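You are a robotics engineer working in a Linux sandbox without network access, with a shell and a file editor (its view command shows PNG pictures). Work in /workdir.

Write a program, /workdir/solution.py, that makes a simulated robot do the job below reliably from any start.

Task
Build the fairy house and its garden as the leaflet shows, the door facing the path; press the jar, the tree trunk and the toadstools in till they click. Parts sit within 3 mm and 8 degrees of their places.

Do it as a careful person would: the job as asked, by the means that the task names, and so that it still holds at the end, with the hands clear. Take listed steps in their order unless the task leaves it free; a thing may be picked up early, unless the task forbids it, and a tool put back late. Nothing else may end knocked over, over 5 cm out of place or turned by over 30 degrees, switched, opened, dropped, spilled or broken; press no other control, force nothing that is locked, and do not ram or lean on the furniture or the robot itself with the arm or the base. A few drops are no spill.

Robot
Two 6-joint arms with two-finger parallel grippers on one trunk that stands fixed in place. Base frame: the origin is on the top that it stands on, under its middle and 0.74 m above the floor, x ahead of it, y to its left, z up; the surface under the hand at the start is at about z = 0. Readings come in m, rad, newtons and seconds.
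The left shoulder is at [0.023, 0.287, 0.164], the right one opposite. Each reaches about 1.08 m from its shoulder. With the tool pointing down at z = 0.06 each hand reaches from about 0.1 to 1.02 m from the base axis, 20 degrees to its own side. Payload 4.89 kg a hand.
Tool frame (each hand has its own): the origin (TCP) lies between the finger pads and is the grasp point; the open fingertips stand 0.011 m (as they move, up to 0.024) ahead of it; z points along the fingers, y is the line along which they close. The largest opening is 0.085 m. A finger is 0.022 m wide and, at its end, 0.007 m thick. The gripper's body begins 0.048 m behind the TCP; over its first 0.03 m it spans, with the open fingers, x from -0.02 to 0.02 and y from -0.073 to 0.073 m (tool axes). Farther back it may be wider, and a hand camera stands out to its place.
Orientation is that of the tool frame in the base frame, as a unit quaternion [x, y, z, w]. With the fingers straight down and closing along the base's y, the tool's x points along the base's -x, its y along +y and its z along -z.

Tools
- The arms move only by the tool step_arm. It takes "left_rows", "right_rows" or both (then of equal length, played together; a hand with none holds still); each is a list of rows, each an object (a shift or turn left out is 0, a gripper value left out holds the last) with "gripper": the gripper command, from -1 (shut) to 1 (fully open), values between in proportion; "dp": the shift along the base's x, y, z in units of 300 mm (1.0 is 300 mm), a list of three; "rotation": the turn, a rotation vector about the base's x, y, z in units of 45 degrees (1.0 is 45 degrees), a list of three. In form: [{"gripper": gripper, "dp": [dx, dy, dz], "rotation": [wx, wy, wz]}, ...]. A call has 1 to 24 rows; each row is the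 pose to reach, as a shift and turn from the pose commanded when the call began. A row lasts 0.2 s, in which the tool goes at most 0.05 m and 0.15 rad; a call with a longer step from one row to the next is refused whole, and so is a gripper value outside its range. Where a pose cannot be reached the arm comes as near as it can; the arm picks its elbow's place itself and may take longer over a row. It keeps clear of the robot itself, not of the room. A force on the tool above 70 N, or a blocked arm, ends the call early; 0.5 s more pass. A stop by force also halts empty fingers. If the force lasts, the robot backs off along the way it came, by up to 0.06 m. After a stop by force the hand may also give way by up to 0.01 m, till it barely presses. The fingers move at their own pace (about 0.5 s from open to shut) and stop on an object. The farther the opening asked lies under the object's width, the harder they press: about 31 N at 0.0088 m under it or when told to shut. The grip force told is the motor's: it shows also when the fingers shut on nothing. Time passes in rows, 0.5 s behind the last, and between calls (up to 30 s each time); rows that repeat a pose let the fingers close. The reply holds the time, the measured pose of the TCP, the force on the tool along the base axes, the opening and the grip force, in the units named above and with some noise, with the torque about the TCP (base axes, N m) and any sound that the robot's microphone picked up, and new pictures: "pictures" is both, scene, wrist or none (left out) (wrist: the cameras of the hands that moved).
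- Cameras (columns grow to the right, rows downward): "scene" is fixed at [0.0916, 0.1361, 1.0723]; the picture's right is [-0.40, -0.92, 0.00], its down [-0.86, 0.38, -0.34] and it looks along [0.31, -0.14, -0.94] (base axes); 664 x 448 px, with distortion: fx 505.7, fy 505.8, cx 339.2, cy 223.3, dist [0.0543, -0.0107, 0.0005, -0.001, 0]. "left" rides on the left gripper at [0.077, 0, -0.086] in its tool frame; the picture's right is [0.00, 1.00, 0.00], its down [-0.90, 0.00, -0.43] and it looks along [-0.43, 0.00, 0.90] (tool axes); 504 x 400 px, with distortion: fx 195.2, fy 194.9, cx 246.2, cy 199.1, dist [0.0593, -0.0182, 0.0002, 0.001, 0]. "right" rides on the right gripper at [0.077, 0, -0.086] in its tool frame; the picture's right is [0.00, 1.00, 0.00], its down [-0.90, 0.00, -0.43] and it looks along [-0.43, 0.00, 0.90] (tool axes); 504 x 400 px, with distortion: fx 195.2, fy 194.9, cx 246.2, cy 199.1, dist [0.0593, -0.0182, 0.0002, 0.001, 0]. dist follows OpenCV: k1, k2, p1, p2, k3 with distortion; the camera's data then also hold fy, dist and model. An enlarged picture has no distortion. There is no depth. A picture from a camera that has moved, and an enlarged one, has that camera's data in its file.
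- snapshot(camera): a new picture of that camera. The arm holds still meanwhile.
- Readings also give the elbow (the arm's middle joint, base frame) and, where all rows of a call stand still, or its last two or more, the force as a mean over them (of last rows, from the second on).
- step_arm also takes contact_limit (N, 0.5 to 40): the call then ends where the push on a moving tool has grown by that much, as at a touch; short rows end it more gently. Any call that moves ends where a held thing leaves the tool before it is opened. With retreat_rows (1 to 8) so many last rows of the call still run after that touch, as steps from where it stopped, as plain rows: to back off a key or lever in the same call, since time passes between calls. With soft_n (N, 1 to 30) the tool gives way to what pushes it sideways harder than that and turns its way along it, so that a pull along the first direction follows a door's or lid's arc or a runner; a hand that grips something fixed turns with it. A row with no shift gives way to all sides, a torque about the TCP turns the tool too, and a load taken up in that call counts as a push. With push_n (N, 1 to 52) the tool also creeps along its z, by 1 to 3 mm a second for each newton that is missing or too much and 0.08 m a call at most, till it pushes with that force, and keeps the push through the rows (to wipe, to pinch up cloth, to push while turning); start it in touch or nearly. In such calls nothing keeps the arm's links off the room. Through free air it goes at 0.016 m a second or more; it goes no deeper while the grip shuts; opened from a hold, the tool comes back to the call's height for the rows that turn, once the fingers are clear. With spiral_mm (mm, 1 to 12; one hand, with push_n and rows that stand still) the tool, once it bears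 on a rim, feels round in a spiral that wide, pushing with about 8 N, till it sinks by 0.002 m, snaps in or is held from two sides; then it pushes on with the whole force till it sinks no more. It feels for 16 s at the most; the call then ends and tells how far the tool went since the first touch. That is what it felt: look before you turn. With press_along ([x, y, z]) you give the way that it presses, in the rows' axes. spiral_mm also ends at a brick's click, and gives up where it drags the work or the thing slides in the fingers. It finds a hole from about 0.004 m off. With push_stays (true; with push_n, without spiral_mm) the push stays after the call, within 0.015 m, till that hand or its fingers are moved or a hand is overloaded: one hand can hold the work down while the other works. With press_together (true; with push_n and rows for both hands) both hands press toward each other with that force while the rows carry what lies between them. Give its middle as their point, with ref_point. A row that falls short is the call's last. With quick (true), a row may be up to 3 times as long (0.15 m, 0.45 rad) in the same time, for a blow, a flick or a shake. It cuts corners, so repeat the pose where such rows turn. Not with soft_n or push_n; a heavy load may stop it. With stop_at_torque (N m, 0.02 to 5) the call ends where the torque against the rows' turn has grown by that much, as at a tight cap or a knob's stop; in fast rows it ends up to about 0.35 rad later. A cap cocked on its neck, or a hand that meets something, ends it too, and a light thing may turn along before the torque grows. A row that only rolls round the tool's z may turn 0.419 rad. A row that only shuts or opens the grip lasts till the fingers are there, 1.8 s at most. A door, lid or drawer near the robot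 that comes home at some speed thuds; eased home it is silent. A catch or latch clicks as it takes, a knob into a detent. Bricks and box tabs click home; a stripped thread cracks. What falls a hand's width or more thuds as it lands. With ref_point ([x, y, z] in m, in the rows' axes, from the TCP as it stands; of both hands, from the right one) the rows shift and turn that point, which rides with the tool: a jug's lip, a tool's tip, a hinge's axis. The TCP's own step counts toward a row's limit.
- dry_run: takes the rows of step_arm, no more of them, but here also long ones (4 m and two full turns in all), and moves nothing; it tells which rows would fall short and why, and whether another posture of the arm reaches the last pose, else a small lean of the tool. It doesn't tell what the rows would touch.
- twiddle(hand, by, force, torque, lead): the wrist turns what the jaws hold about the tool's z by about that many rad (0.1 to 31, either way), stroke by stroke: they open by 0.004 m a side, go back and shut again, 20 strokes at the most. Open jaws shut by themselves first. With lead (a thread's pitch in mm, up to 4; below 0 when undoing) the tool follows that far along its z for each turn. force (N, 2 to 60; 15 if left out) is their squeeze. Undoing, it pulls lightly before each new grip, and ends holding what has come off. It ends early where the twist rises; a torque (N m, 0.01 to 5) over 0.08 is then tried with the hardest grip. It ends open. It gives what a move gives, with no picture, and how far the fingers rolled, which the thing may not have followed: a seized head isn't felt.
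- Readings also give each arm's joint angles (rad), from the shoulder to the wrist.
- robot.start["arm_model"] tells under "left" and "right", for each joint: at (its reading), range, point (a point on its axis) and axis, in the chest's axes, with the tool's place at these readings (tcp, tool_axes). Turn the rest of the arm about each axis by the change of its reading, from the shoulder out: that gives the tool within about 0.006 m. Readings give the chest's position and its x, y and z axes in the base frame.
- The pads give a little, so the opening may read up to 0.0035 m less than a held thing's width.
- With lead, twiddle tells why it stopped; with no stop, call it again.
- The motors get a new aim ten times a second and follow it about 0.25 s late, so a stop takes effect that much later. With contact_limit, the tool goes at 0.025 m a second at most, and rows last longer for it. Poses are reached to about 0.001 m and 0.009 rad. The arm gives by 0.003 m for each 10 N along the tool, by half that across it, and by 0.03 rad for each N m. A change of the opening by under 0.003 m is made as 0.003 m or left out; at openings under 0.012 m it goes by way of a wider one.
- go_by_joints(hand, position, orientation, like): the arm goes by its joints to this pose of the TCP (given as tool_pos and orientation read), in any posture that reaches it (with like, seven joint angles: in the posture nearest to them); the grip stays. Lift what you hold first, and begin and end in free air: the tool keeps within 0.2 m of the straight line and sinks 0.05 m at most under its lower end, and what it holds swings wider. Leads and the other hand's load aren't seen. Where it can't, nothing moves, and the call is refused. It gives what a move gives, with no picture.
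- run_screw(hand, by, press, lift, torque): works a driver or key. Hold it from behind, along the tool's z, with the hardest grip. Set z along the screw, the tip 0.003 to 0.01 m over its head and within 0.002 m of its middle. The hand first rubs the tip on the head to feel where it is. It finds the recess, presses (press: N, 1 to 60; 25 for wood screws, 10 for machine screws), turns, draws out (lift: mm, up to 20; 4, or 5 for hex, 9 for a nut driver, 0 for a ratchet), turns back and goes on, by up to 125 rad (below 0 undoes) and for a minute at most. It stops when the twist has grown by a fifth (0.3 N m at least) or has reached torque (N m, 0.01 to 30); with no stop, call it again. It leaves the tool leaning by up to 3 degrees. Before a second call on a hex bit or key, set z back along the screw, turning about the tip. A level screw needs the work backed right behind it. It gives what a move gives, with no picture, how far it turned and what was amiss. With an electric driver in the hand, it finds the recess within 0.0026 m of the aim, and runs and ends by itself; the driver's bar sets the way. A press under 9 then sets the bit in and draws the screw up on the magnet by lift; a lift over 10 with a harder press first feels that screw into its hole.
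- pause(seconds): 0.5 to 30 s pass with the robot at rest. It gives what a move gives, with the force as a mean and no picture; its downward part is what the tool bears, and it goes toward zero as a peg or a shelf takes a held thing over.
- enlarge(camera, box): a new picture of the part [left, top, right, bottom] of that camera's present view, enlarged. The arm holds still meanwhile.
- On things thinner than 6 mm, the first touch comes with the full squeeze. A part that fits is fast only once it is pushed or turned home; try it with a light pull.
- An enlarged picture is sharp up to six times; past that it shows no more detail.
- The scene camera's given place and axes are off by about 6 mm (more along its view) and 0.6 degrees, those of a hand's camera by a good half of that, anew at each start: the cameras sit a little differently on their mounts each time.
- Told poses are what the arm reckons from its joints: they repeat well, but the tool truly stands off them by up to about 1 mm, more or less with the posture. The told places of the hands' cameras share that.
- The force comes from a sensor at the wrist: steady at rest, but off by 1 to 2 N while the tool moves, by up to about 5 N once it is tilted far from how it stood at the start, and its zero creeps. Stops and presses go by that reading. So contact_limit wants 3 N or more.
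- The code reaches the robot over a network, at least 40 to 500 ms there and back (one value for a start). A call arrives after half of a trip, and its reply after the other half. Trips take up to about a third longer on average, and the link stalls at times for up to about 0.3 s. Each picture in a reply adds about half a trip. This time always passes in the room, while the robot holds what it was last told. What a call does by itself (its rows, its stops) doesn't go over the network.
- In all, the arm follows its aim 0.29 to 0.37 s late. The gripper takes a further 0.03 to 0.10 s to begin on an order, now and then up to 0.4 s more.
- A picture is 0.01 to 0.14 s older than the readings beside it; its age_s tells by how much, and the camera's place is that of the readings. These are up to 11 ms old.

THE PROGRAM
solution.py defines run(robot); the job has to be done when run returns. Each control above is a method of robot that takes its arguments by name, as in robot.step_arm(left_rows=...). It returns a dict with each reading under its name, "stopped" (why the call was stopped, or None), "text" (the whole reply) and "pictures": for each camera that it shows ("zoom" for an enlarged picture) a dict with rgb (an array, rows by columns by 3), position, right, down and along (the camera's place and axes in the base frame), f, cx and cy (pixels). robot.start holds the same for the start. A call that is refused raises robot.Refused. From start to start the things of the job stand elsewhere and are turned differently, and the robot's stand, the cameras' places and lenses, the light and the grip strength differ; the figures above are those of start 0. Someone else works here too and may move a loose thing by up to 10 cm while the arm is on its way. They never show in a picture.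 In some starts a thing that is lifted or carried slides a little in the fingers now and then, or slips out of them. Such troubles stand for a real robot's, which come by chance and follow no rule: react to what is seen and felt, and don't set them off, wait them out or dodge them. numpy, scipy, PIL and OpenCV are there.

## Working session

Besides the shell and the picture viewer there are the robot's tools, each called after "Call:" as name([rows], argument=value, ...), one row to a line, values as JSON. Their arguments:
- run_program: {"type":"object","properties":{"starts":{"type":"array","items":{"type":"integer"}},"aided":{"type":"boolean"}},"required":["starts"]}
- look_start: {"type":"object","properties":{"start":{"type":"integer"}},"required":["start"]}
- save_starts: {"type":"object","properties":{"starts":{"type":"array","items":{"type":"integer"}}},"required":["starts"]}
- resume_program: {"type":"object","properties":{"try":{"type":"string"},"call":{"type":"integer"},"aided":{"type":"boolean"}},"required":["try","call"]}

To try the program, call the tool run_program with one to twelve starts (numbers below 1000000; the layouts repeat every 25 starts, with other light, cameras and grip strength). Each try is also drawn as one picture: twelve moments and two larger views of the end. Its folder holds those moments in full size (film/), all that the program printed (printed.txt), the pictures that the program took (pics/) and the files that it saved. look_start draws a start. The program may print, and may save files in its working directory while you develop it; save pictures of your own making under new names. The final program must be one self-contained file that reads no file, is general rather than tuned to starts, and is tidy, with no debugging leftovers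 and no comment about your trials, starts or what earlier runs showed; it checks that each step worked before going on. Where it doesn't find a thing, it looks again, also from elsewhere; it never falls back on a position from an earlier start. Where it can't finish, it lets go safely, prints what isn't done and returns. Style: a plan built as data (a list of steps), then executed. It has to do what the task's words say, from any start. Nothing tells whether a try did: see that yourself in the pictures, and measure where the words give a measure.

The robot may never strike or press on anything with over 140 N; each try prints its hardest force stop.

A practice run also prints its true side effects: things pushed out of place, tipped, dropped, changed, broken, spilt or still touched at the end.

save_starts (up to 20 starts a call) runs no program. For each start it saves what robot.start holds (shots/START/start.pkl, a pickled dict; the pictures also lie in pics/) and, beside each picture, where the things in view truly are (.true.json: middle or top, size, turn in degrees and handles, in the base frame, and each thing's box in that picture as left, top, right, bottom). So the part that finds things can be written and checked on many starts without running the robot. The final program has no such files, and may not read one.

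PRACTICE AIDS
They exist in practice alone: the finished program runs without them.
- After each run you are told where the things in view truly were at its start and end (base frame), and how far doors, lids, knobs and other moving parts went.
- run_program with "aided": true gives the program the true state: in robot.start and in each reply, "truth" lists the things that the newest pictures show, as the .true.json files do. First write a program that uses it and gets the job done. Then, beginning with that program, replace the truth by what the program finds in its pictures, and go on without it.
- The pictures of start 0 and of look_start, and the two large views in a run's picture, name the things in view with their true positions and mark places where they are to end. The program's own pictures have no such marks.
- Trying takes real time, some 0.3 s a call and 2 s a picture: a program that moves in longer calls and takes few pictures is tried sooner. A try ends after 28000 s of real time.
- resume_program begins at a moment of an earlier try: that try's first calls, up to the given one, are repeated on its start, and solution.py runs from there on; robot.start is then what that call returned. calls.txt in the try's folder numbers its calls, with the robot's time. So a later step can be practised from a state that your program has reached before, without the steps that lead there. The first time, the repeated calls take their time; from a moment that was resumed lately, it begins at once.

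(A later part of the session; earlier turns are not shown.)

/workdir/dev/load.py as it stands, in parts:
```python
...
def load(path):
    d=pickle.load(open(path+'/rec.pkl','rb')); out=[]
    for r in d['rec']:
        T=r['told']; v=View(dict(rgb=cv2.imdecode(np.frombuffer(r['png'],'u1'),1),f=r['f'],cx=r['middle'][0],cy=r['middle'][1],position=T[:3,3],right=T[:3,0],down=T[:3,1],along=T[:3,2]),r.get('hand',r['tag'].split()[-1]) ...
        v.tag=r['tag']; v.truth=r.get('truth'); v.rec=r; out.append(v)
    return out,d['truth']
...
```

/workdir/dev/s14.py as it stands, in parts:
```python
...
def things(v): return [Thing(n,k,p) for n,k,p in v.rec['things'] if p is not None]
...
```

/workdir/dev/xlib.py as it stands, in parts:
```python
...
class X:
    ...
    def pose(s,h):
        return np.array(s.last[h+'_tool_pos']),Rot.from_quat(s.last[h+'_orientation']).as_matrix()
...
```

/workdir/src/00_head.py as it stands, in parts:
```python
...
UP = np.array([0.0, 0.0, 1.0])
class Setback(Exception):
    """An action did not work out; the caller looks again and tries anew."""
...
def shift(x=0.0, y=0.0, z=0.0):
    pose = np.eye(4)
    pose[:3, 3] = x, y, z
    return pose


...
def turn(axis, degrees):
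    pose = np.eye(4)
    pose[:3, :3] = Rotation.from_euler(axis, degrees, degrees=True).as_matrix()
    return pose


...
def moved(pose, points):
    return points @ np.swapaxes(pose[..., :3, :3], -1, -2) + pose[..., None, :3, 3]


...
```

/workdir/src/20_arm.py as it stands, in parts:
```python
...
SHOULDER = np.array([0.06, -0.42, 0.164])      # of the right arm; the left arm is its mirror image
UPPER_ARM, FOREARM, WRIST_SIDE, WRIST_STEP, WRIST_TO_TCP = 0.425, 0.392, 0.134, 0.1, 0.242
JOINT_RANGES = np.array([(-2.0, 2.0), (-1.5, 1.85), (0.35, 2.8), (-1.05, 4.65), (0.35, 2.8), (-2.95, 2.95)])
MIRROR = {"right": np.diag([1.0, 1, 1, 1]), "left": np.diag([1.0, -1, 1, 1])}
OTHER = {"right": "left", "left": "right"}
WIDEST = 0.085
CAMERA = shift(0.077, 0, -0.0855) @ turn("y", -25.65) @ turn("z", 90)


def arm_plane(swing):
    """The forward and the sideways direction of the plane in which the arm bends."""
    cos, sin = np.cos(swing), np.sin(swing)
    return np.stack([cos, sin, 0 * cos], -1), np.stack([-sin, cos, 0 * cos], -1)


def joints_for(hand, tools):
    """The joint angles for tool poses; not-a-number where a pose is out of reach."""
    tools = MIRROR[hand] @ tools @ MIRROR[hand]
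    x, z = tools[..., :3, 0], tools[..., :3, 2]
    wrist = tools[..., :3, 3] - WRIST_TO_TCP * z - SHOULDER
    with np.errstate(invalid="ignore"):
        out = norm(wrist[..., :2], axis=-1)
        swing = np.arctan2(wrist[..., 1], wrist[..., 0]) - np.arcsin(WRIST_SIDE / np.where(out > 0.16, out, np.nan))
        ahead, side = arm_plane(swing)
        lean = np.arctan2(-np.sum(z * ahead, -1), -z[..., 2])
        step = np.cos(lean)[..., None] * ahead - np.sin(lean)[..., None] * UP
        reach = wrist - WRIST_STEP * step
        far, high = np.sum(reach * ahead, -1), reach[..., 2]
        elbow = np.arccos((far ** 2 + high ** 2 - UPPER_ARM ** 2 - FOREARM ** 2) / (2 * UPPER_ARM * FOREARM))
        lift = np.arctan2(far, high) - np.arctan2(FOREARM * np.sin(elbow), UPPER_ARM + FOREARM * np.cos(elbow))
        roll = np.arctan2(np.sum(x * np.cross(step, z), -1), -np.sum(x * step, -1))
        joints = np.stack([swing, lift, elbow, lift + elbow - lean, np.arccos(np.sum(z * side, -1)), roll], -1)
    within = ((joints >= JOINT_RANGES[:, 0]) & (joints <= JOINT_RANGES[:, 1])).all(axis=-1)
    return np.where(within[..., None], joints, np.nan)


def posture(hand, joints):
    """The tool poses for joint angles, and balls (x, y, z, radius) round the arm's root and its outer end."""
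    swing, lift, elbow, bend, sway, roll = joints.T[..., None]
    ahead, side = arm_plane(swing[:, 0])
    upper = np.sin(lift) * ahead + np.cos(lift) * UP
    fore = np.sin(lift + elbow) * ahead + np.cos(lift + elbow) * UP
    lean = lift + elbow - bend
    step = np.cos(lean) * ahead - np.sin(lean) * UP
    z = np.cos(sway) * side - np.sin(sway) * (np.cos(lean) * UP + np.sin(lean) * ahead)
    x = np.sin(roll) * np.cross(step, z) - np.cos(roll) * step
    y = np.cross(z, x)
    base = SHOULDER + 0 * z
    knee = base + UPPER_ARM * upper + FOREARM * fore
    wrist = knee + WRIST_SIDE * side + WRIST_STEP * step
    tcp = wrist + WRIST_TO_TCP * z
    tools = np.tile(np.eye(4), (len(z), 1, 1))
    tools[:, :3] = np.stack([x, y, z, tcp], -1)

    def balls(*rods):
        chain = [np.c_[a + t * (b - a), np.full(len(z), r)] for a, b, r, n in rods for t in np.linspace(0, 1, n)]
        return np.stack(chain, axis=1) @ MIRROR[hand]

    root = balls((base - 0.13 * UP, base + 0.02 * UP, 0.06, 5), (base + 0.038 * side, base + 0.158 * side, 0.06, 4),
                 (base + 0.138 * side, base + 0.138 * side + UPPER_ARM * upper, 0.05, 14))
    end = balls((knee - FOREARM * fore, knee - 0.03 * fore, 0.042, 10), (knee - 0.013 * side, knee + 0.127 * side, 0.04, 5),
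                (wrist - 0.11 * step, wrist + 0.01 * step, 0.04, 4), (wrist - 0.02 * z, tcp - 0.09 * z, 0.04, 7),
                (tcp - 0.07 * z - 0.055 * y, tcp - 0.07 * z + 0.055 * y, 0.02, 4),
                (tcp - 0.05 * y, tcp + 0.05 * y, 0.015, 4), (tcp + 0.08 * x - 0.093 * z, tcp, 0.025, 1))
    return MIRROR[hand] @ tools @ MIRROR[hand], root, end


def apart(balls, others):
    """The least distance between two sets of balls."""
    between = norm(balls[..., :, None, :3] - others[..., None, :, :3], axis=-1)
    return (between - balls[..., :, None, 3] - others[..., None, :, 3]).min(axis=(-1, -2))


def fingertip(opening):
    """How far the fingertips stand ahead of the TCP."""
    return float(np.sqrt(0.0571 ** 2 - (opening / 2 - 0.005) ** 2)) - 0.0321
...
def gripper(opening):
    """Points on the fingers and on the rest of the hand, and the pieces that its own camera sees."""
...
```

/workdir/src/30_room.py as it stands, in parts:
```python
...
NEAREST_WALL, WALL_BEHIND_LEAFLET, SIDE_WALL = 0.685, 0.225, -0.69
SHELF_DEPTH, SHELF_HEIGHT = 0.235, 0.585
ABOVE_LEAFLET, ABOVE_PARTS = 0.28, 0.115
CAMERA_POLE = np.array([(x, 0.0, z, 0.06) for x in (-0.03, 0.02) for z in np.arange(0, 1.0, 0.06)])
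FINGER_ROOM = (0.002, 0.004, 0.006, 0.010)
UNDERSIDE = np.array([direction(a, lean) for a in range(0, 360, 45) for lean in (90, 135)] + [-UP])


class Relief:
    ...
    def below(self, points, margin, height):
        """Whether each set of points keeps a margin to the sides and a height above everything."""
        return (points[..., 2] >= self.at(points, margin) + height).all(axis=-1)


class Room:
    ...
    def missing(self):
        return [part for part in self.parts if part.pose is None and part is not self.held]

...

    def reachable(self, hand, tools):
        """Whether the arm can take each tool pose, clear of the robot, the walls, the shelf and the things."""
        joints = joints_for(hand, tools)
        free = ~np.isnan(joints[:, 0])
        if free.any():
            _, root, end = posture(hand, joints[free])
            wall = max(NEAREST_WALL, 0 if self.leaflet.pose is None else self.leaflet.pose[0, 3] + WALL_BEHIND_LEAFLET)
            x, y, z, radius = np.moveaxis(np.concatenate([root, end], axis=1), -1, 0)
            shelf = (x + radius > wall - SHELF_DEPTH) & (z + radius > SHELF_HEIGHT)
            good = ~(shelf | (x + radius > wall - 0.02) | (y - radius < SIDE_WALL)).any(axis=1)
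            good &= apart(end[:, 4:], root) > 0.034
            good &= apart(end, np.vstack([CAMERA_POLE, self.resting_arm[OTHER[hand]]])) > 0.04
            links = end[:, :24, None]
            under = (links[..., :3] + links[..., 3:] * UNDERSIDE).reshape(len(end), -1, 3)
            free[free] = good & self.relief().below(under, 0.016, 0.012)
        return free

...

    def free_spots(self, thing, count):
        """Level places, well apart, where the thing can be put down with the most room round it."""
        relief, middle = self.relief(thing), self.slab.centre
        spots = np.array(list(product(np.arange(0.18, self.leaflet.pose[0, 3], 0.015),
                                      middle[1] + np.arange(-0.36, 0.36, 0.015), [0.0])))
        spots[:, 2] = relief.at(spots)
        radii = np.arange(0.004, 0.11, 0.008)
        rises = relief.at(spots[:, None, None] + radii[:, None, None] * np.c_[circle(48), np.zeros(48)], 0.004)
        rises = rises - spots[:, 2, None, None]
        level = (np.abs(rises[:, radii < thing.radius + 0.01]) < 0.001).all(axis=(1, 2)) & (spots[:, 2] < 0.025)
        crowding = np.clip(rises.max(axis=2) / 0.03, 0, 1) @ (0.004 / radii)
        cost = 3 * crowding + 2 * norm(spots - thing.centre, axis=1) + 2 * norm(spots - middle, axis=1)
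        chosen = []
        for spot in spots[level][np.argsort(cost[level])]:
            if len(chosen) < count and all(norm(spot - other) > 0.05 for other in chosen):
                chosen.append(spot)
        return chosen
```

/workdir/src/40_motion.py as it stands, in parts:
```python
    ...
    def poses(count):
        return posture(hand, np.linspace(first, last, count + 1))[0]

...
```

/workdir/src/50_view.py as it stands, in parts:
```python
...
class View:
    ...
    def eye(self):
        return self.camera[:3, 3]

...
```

```bash
cd /workdir; ls runs | tail -12; grep -v hunch runs/013_start0/log.txt | grep -v mapped | cut -c1-230 | sed -n 1,75p
```

```text
011_start3
011_start6
011_start7
011_start8
011_start9
012_start0
012_start1
013_start0
013_start1
013_start5
013_start9
014_start5
  36.0 calibrate left 4 sup 0.92 [4.2, 4.0, -0.2, 0.0, 0.1, 0.0] [428.9, 13.2, 16.0] tilt 0 dir -1 yaw -91 | err [0.9, 0.2, -0.0] true tilt 0 yaw -91.0
  62.3 calibrate right 4 sup 0.93 [-1.2, 1.5, -3.2, 0.4, 0.1, -0.1] [428.8, 14.0, 16.0] tilt 0 dir 36 yaw -90 | err [0.8, 1.0, -0.0] true tilt 0 yaw -91.0
 120.7 examine candle pic 22 0.91 [326.6, 210.1, 36.9] tilt 0 dir -71 yaw 0 True | err [0.6, 0.1, -0.1] true tilt 0 yaw -3.0
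 120.7 PLAN candle #49 left cost 0.1 w 36 exact open 50/50 lean 0/0 to [458.8, 13.7, 47.2] tilt 0 dir 36 yaw -15
 129.3 track candle pic 23 sup 1.00 moved [0.1, -0.2, 0.0] | err [0.7, -0.1, -0.1] true tilt 0 yaw -3.0
 133.7   lower short -0.0
 135.5   holding 35.1
 142.0 in_hand candle pic 24 sup 0.89 foot moved [-0.2, 0.3, 0.9] rot [-0.2, 1.2, -0.0] | err [1.4, -0.7, -0.5] true tilt 0 yaw -19.0
 142.0 track slab pic 25 sup 0.80 moved [0.0, -0.7, 0.1] | err [0.8, 0.3, 0.1] true tilt 0 yaw -91.0
 146.5   lower short 0.2
 155.6 examine candle pic 27 0.75 [458.1, 13.0, 47.1] tilt 0 dir -170 yaw -17 True | err [0.1, -0.0, 0.1] true tilt 0 yaw -19.0
 155.6 BUILT candle [-0.7, 0.1, -0.2] 0.0 cpu 79
 166.5 examine jar pic 30 0.48 [424.4, 211.8, 46.8] tilt 92 dir -43 yaw -132 False | err [-0.6, -0.2, -0.2] true tilt 91 yaw -133.0
 166.5 PLAN jar #77 left cost 2.7 w 58 exact open 72/72 lean 47/45 to [195.0, -46.7, 39.0] tilt 0 dir 0 yaw 120
 175.8 track jar pic 31 sup 0.73 moved [1.0, -0.6, 0.0] | err [0.4, -0.8, -0.1] true tilt 91 yaw -133.0
 181.2   lower short -0.2
 183.0   holding 56.7
 192.2 in_hand jar pic 32 sup 0.81 foot moved [1.6, -0.2, 1.1] rot [-0.2, -1.6, -0.1] | err [0.7, 1.5, -0.3] true tilt 2 yaw 121.0
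 196.0   lower short 1.3
 205.4 examine jar pic 34 0.66 [195.4, -48.1, 38.6] tilt 0 dir -97 yaw 121 True | err [0.4, -0.1, -0.4] true tilt 0 yaw 120.0
 205.4 PLAN jar #99 left cost 0.5 w 58 exact open 72/72 lean 7/7 to [458.8, 12.9, 61.1] tilt 0 dir 73 yaw -91
 211.4 track jar pic 35 sup 0.59 moved [-0.3, -0.8, 0.0] | err [0.0, -0.8, -0.3] true tilt 0 yaw 120.0
 216.2   lower short -0.2
 218.0   holding 57.2
 227.2 in_hand jar pic 36 sup 0.85 foot moved [1.1, 0.3, -1.6] rot [-0.1, 0.5, 0.2] | err [-1.0, -0.5, 1.6] true tilt 1 yaw -91.0
 227.2 track slab pic 37 sup 0.77 moved [-0.0, -0.1, -0.0] | err [0.8, 0.2, 0.1] true tilt 0 yaw -91.0
 231.9    #113 {'contact_limit': 4.5} [457.6, 12.4, 103.1] [-0.3, -0.1, -2.0] 0.0572 in row 12 (left hand): the force on the tool changed by as much as was asked; []
 231.9   lower short 8.9
 249.7    #114 {'push_n': 26, 'spiral_mm': 3} [457.9, 13.5, 96.8] [-1.9, -5.4, 6.4] 0.0572  ['the left tool went since the first touch: [-0.0001, 0.0013, -0.0005]']
 251.5    #115 {'push_n': 26} [458.1, 12.9, 93.6] [-4.9, -5.7, 22.8] 0.0567  ['heard: snap']
 266.4 check_slab sup 0.90 [428.8, 13.3, 16.1] tilt 0 dir 72 yaw -91 | err [0.8, 0.3, 0.1] true tilt 0 yaw -91.0
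 283.1 examine jar pic 46 0.61 [458.5, 13.6, 61.0] tilt 0 dir -85 yaw -94 True | err [0.5, 0.6, 0.0] true tilt 0 yaw -93.0
 283.1 BUILT jar [-0.3, 0.6, -0.0] 3.0 cpu 90
 294.1 examine yellow toadstool pic 48 0.90 [374.7, -332.1, 29.8] tilt 0 dir 2 yaw -6 True | err [-0.3, 0.9, 1.8] true tilt 0 yaw 89.0
 294.1 PLAN yellow toadstool #142 right cost 0.2 w 26 exact open 40/40 lean 0/0 to [407.4, 71.5, 32.1] tilt 0 dir 72 yaw 59
 300.6 track yellow toadstool pic 49 sup 0.91 moved [0.7, 0.4, 0.0] | err [0.4, 1.3, 1.8] true tilt 0 yaw 89.0
 305.4   lower short 0.3
 306.6   holding 25.7
 314.3 in_hand yellow toadstool pic 50 sup 0.87 foot moved [2.2, -0.2, -0.5] rot [0.1, 1.0, -0.2] | err [-0.3, 0.4, 2.6] true tilt 1 yaw 155.0
 314.3 track slab pic 51 sup 0.84 moved [0.2, 1.0, -0.1] | err [1.1, 1.3, 0.0] true tilt 0 yaw -91.0
 318.5    #156 {'contact_limit': 4.5} [407.9, 73.7, 70.3] [0.1, 0.5, -0.1] 0.0257 in row 9 (right hand): the force on the tool changed by as much as was asked; []
 318.5   lower short 13.9
 322.6    #157 {'push_n': 26, 'spiral_mm': 3} [407.0, 74.2, 57.5] [0.1, 0.3, 1.5] 0.0257 in row 5 (right hand): it sank and bears again, or is held from two sides; th ['the right tool went since the first touch: [-0.0004, 0.0002, 
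 331.3 examine yellow toadstool pic 53 0.88 [406.9, 72.2, 33.7] tilt 0 dir 47 yaw 66 True | err [-0.1, 0.2, 1.7] true tilt 1 yaw 156.0
 331.3 BUILT yellow toadstool [-0.6, -0.3, 1.7] 0.0 cpu 95
 338.0 examine front red toadstool pic 55 0.73 [504.9, -228.9, 11.1] tilt 76 dir 92 yaw -176 True | err [-0.1, 2.1, 1.1] true tilt 73 yaw -46.0
 338.0 PLAN front red toadstool #168 right cost 1.5 w 46 PINCH open 56/60 lean 20/20 to [375.0, -75.7, 32.9] tilt 76 dir 92 yaw -176
 345.5 track front red toadstool pic 56 sup 0.68 moved [0.3, -0.7, -0.0] | err [0.2, 1.4, 1.1] true tilt 73 yaw -46.0
 349.7   lower short -0.6
 350.9   holding 21.9
 360.3    #180 {'contact_limit': 4.5} [382.3, -63.3, 57.4] [0.8, 0.0, 0.1] 0.0219 in row 8 (right hand): the force on the tool changed by as much as was asked; []
 360.3   lower short 5.9
 368.2 examine front red toadstool pic 58 0.70 [362.8, -79.6, 33.2] tilt 73 dir 107 yaw -161 True | err [-0.2, 1.4, 1.2] true tilt 72 yaw -146.0
 368.2 PLAN front red toadstool #187 right cost 1.8 w 26 exact open 40/40 lean 36/37 to [406.7, -43.5, 32.0] tilt 0 dir 72 yaw 180
 374.7 track front red toadstool pic 59 sup 0.79 moved [-0.2, 0.5, 0.0] | err [-0.4, 1.9, 1.2] true tilt 72 yaw -146.0
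 379.7   lower short 0.1
 380.9   holding 25.1
 387.7 in_hand front red toadstool pic 60 sup 0.90 foot moved [0.8, 0.3, 0.7] rot [-0.2, -0.3, 0.3] | err [-0.3, -1.6, 0.8] true tilt 1 yaw -141.0
 387.7 track slab pic 61 sup 0.64 moved [-0.6, 0.8, -0.2] | err [0.5, 2.1, -0.2] true tilt 0 yaw -91.0
 391.3    #201 {'contact_limit': 4.5} [405.5, -53.5, 67.6] [0.2, 0.7, 1.3] 0.0251 in row 6 (right hand): the force on the tool changed by as much as was asked; []
 391.3   lower short 13.4
 398.3    #202 {'push_n': 26, 'spiral_mm': 3} [404.5, -56.4, 47.6] [0.8, 1.0, 1.9] 0.0248 in row 5 (right hand): it sank and bears again, or is held from two sides; th ['the right tool went since the first touch: [-0.0008, -0.0028
 407.3 examine front red toadstool pic 63 0.79 [405.7, -42.9, 33.0] tilt 0 dir -59 yaw -177 True | err [-0.3, 1.1, 1.0] true tilt 0 yaw -141.0
 407.3 BUILT front red toadstool [-0.4, -0.1, 1.1] 0.0 cpu 104
 412.9 examine back red toadstool pic 65 0.72 [307.0, -150.6, 9.0] tilt 74 dir -15 yaw 73 True | err [-0.0, 0.4, -1.0] true tilt 73 yaw 124.0
 412.9 PLAN back red toadstool #213 right cost 1.6 w 46 PINCH open 54/60 lean 0/0 to [270.0, -74.9, 10.5] tilt 74 dir -15 yaw 73
 418.7 track back red toadstool pic 66 sup 0.85 moved [0.3, 0.6, 0.0] | err [0.2, 1.0, -1.0] true tilt 73 yaw 124.0
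 423.5   lower short 0.7
 424.7   holding 32.7
 433.7    #225 {'contact_limit': 4.5} [270.9, -75.2, 32.7] [0.2, 0.5, 0.5] 0.0327 in row 8 (right hand): the force on the tool changed by as much as was asked; []
 433.7   lower short 5.2
 442.3 examine back red toadstool pic 68 0.73 [266.9, -59.9, 9.8] tilt 74 dir 11 yaw 101 True | err [-0.1, 0.1, -0.2] true tilt 72 yaw 95.0
 442.3 PLAN back red toadstool #232 right cost 2.1 w 26 exact open 40/40 lean 21/52 to [481.0, -63.2, 31.8] tilt 0 dir 95 yaw 135
 449.5 track back red toadstool pic 69 sup 0.80 moved [0.9, 0.4, 0.0] | err [0.7, 0.5, -0.2] true tilt 72 yaw 95.0
 454.5   lower short 0.3
```

```bash
cd /workdir && python3 - <<'EOF'
import re
def sub(path, old, new):
    s=open(path).read(); assert s.count(old)==1,(path,old,s.count(old)); open(path,'w').write(s.replace(old,new))
# ---- arm
p='src/20_arm.py'
sub(p,'JOINT_RANGES = np.array([(-2.0, 2.0), (-1.5, 1.85), (0.35, 2.8), (-1.05, 4.65), (0.35, 2.8), (-2.95, 2.95)])',
      'JOINT_RANGES = np.array([(-2.05, 2.05), (-1.55, 1.9), (0.3, 2.84), (-1.1, 4.7), (0.3, 2.84), (-3.0, 3.0)])')
sub(p,'CAMERA = shift(0.077, 0, -0.0855) @ turn("y", -25.65) @ turn("z", 90)\n',
'''CAMERA = shift(0.077, 0, -0.0855) @ turn("y", -25.65) @ turn("z", 90)

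# Balls (x, y, z, radius) round the parts of an arm; the heel is the forearm's end beyond the first wrist joint.
Body = namedtuple("Body", "root elbow links heel hand")
''')
sub(p,'''def joints_for(hand, tools):
    """The joint angles for tool poses; not-a-number where a pose is out of reach."""''','''def joints_for(hand, tools, spare=0.0):
    """The joint angles for tool poses; not-a-number where a pose takes a joint to within `spare` of its end."""''')
sub(p,'(joints >= JOINT_RANGES[:, 0]) & (joints <= JOINT_RANGES[:, 1])','(joints >= JOINT_RANGES[:, 0] + spare) & (joints <= JOINT_RANGES[:, 1] - spare)')
s=open(p).read()
a=s.index('def posture'); b=s.index('def apart')
s=s[:a]+'''def posture(hand, joints):
    """The tool poses and the arm's body for some sets of joint angles."""
    swing, lift, elbow, bend, sway, roll = joints.T[..., None]
    ahead, side = arm_plane(swing[:, 0])
    upper = np.sin(lift) * ahead + np.cos(lift) * UP
    fore = np.sin(lift + elbow) * ahead + np.cos(lift + elbow) * UP
    lean = lift + elbow - bend
    step = np.cos(lean) * ahead - np.sin(lean) * UP
    z = np.cos(sway) * side - np.sin(sway) * (np.cos(lean) * UP + np.sin(lean) * ahead)
    x = np.sin(roll) * np.cross(step, z) - np.cos(roll) * step
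    y = np.cross(z, x)
    base = SHOULDER + 0 * z
    knee = base + UPPER_ARM * upper + FOREARM * fore
    wrist = knee + WRIST_SIDE * side + WRIST_STEP * step
    tcp = wrist + WRIST_TO_TCP * z
    tools = np.tile(np.eye(4), (len(z), 1, 1))
    tools[:, :3] = np.stack([x, y, z, tcp], -1)

    def balls(*rods):
        chain = [np.c_[a + t * (b - a), np.full(len(z), r)] for a, b, r, n in rods for t in np.linspace(0, 1, n)]
        return np.stack(chain, axis=1) @ MIRROR[hand]

    return MIRROR[hand] @ tools @ MIRROR[hand], Body(
        root=balls((base - 0.13 * UP, base + 0.02 * UP, 0.06, 5),
                   (base + 0.038 * side, base + 0.158 * side, 0.06, 4),
                   (base + 0.138 * side, base + 0.138 * side + UPPER_ARM * upper, 0.05, 14)),
        elbow=balls((knee - FOREARM * fore, knee - 0.27 * fore, 0.045, 4)),
        links=balls((knee - 0.23 * fore, knee - 0.03 * fore, 0.042, 6),
                    (knee - 0.013 * side, knee + 0.127 * side, 0.04, 5),
                    (wrist - 0.11 * step, wrist + 0.01 * step, 0.04, 4),
                    (wrist - 0.02 * z, tcp - 0.14 * z, 0.04, 4)),
        heel=balls((knee + 0.025 * fore, knee, 0.06, 1)),
        hand=balls((tcp - 0.115 * z, tcp - 0.09 * z, 0.04, 2),
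                   (tcp - 0.07 * z - 0.055 * y, tcp - 0.07 * z + 0.055 * y, 0.02, 4),
                   (tcp - 0.05 * y, tcp + 0.05 * y, 0.015, 4),
                   (tcp + 0.08 * x - 0.093 * z, tcp, 0.025, 1)))


'''+s[b:]
open(p,'w').write(s)
# ---- room
p='src/30_room.py'
s=open(p).read()
a=s.index('    def reachable'); b=s.index('    def free_spots')
s=s[:a]+'''    def reachable(self, hand, tools, spare=0.0):
        """Whether the arm can take each tool pose, clear of the robot, the walls, the shelf and the things."""
        joints = joints_for(hand, tools, 8 * spare)
        free = ~np.isnan(joints[:, 0])
        if free.any():
            body = posture(hand, joints[free])[1]
            wall = NEAREST_WALL if self.leaflet.pose is None else self.leaflet.pose[0, 3] + WALL_BEHIND_LEAFLET
            x, y, z, radius = np.moveaxis(np.hstack(body) + (0, 0, 0, spare), -1, 0)
            shelf = (x + radius > wall - SHELF_DEPTH) & (z + radius > SHELF_HEIGHT)
            good = ~(shelf | (x + radius > wall - 0.02) | (y - radius < SIDE_WALL)).any(axis=1)
            good &= apart(np.hstack([body.links, body.hand]), body.root) > 0.034 + spare
            good &= apart(np.hstack(body[1:]), np.vstack([CAMERA_POLE, self.resting_arm[OTHER[hand]]])) > 0.034 + spare
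            low = np.hstack([body.elbow, body.links, body.heel])[:, :, None]
            under = (low[..., :3] + low[..., 3:] * UNDERSIDE).reshape(len(low), -1, 3)
            free[free] = good & self.relief().below(under, 0.018 + spare, 0.014 + spare)
        return free

    def finger_room(self, hand, tools, opening, but=None, spare=SPARE):
        """The sideways room that the fingers have in each tool pose; 0 where they cannot come down to it."""
        fingers, body, _ = gripper(round(opening, 3))
        relief = self.relief(but)
        free = ~np.isnan(joints_for(hand, tools)[:, 0])
        free[free] = relief.below(moved(tools[free], fingers), FINGER_ROOM[0], 0.0012)
        free[free] = relief.below(moved(tools[free], body), 0.006, 0.005)
        for lift in (0, 0.04, 0.08):
            free[free] = self.reachable(hand, shift(z=lift) @ tools[free], spare)
        room = np.zeros(len(tools))
        points = moved(tools[free], fingers)
        room[free] = np.max([margin * relief.below(points, margin, 0.0012) for margin in FINGER_ROOM], axis=0)
        return room

    def aloft(self, hand, tools, opening, load=None, spare=0.0):
        """Whether the hand, with the points of what it carries, is well clear of everything in each pose."""
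        points = moved(tools, np.vstack(gripper(round(opening, 3))[:2] + (() if load is None else (load,))))
        floor = ABOVE_LEAFLET if self.leaflet.pose is None else ABOVE_PARTS if self.missing() else 0
        free = self.relief().below(points, 0.016, 0.015) & (points[..., 2].min(axis=-1, initial=1) > floor)
        free[free] = self.reachable(hand, tools[free], spare)
        return free

    def hover(self, hand, tool, opening, load=None):
        """The lowest pose straight above a tool pose in which the hand is well clear of everything."""
        tools = np.array([shift(z=height) @ tool for height in np.arange(0.016, 0.3, 0.004)])
        for tool in tools[self.aloft(hand, tools, opening, load)]:
            return shift(z=0.002) @ tool
        raise Setback("there is no room for the hand above the place")

    def in_sight(self, hand, tools, target, radius):
        """Whether the arms leave the hand's camera a free view of a ball, from each of some reachable tool poses."""
        along = np.linspace(0, 0.9, 10)[:, None]
        cone = target + along * ((tools @ CAMERA)[:, None, :3, 3] - target)
        cone = np.dstack([cone, np.broadcast_to(min(radius, 0.03) * (1 - along), (len(tools), 10, 1))])
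        arm = np.hstack(posture(hand, joints_for(hand, tools))[1][:-1])
        return (apart(cone, arm) > 0) & (apart(cone, self.resting_arm[OTHER[hand]]) > 0)

'''+s[b:]
s=s.replace('FINGER_ROOM = (0.002, 0.004, 0.006, 0.010)\n','FINGER_ROOM = (0.002, 0.004, 0.006, 0.010)\nSPARE = 0.006                                   # the arm stays only where it has this much more room than it needs\n')
open(p,'w').write(s)
EOF
python3 - <<'EOF'
import pickle,glob,numpy as np
for f in sorted(glob.glob('/workdir/shots/*/start.pkl'))[:30]:
    import json,os
    d=os.path.dirname(f); js=glob.glob(d+'/pics/*scene*.true.json')
    if js:
        T=json.load(open(js[0])); T=T if isinstance(T,list) else T.get('things',T)
        print(os.path.basename(d),[(t['name'][:8],t.get('centre') or t.get('middle')) for t in T if 'leaf' in t['name'] and 'let' in t['name']],end=' ')
EOF
grep -h "mapped leaflet" /workdir/runs/013*/log.txt
```

```text
0 [] 1 [] 10 [] 11 [] 12 [] 13 [] 14 [] 15 [] 16 [] 17 [] 18 [] 19 [] 2 [] 20 [] 21 [('fairy ho', [0.608, 0.017, 0.133])] 22 [] 23 [] 24 [] 3 [] 4 [] 5 [] 6 [] 7 [] 8 [] 9 []   79.5 mapped leaflet [624.4, -69.9, 132.5] tilt 0 dir -57 yaw -85
  80.4 mapped leaflet [533.4, 166.7, 132.5] tilt 0 dir 30 yaw -92
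  95.0 mapped leaflet [617.3, 187.0, 132.5] tilt 0 dir 45 yaw -91
 186.9 mapped leaflet [583.1, -49.3, 132.5] tilt 0 dir 37 yaw -90
```

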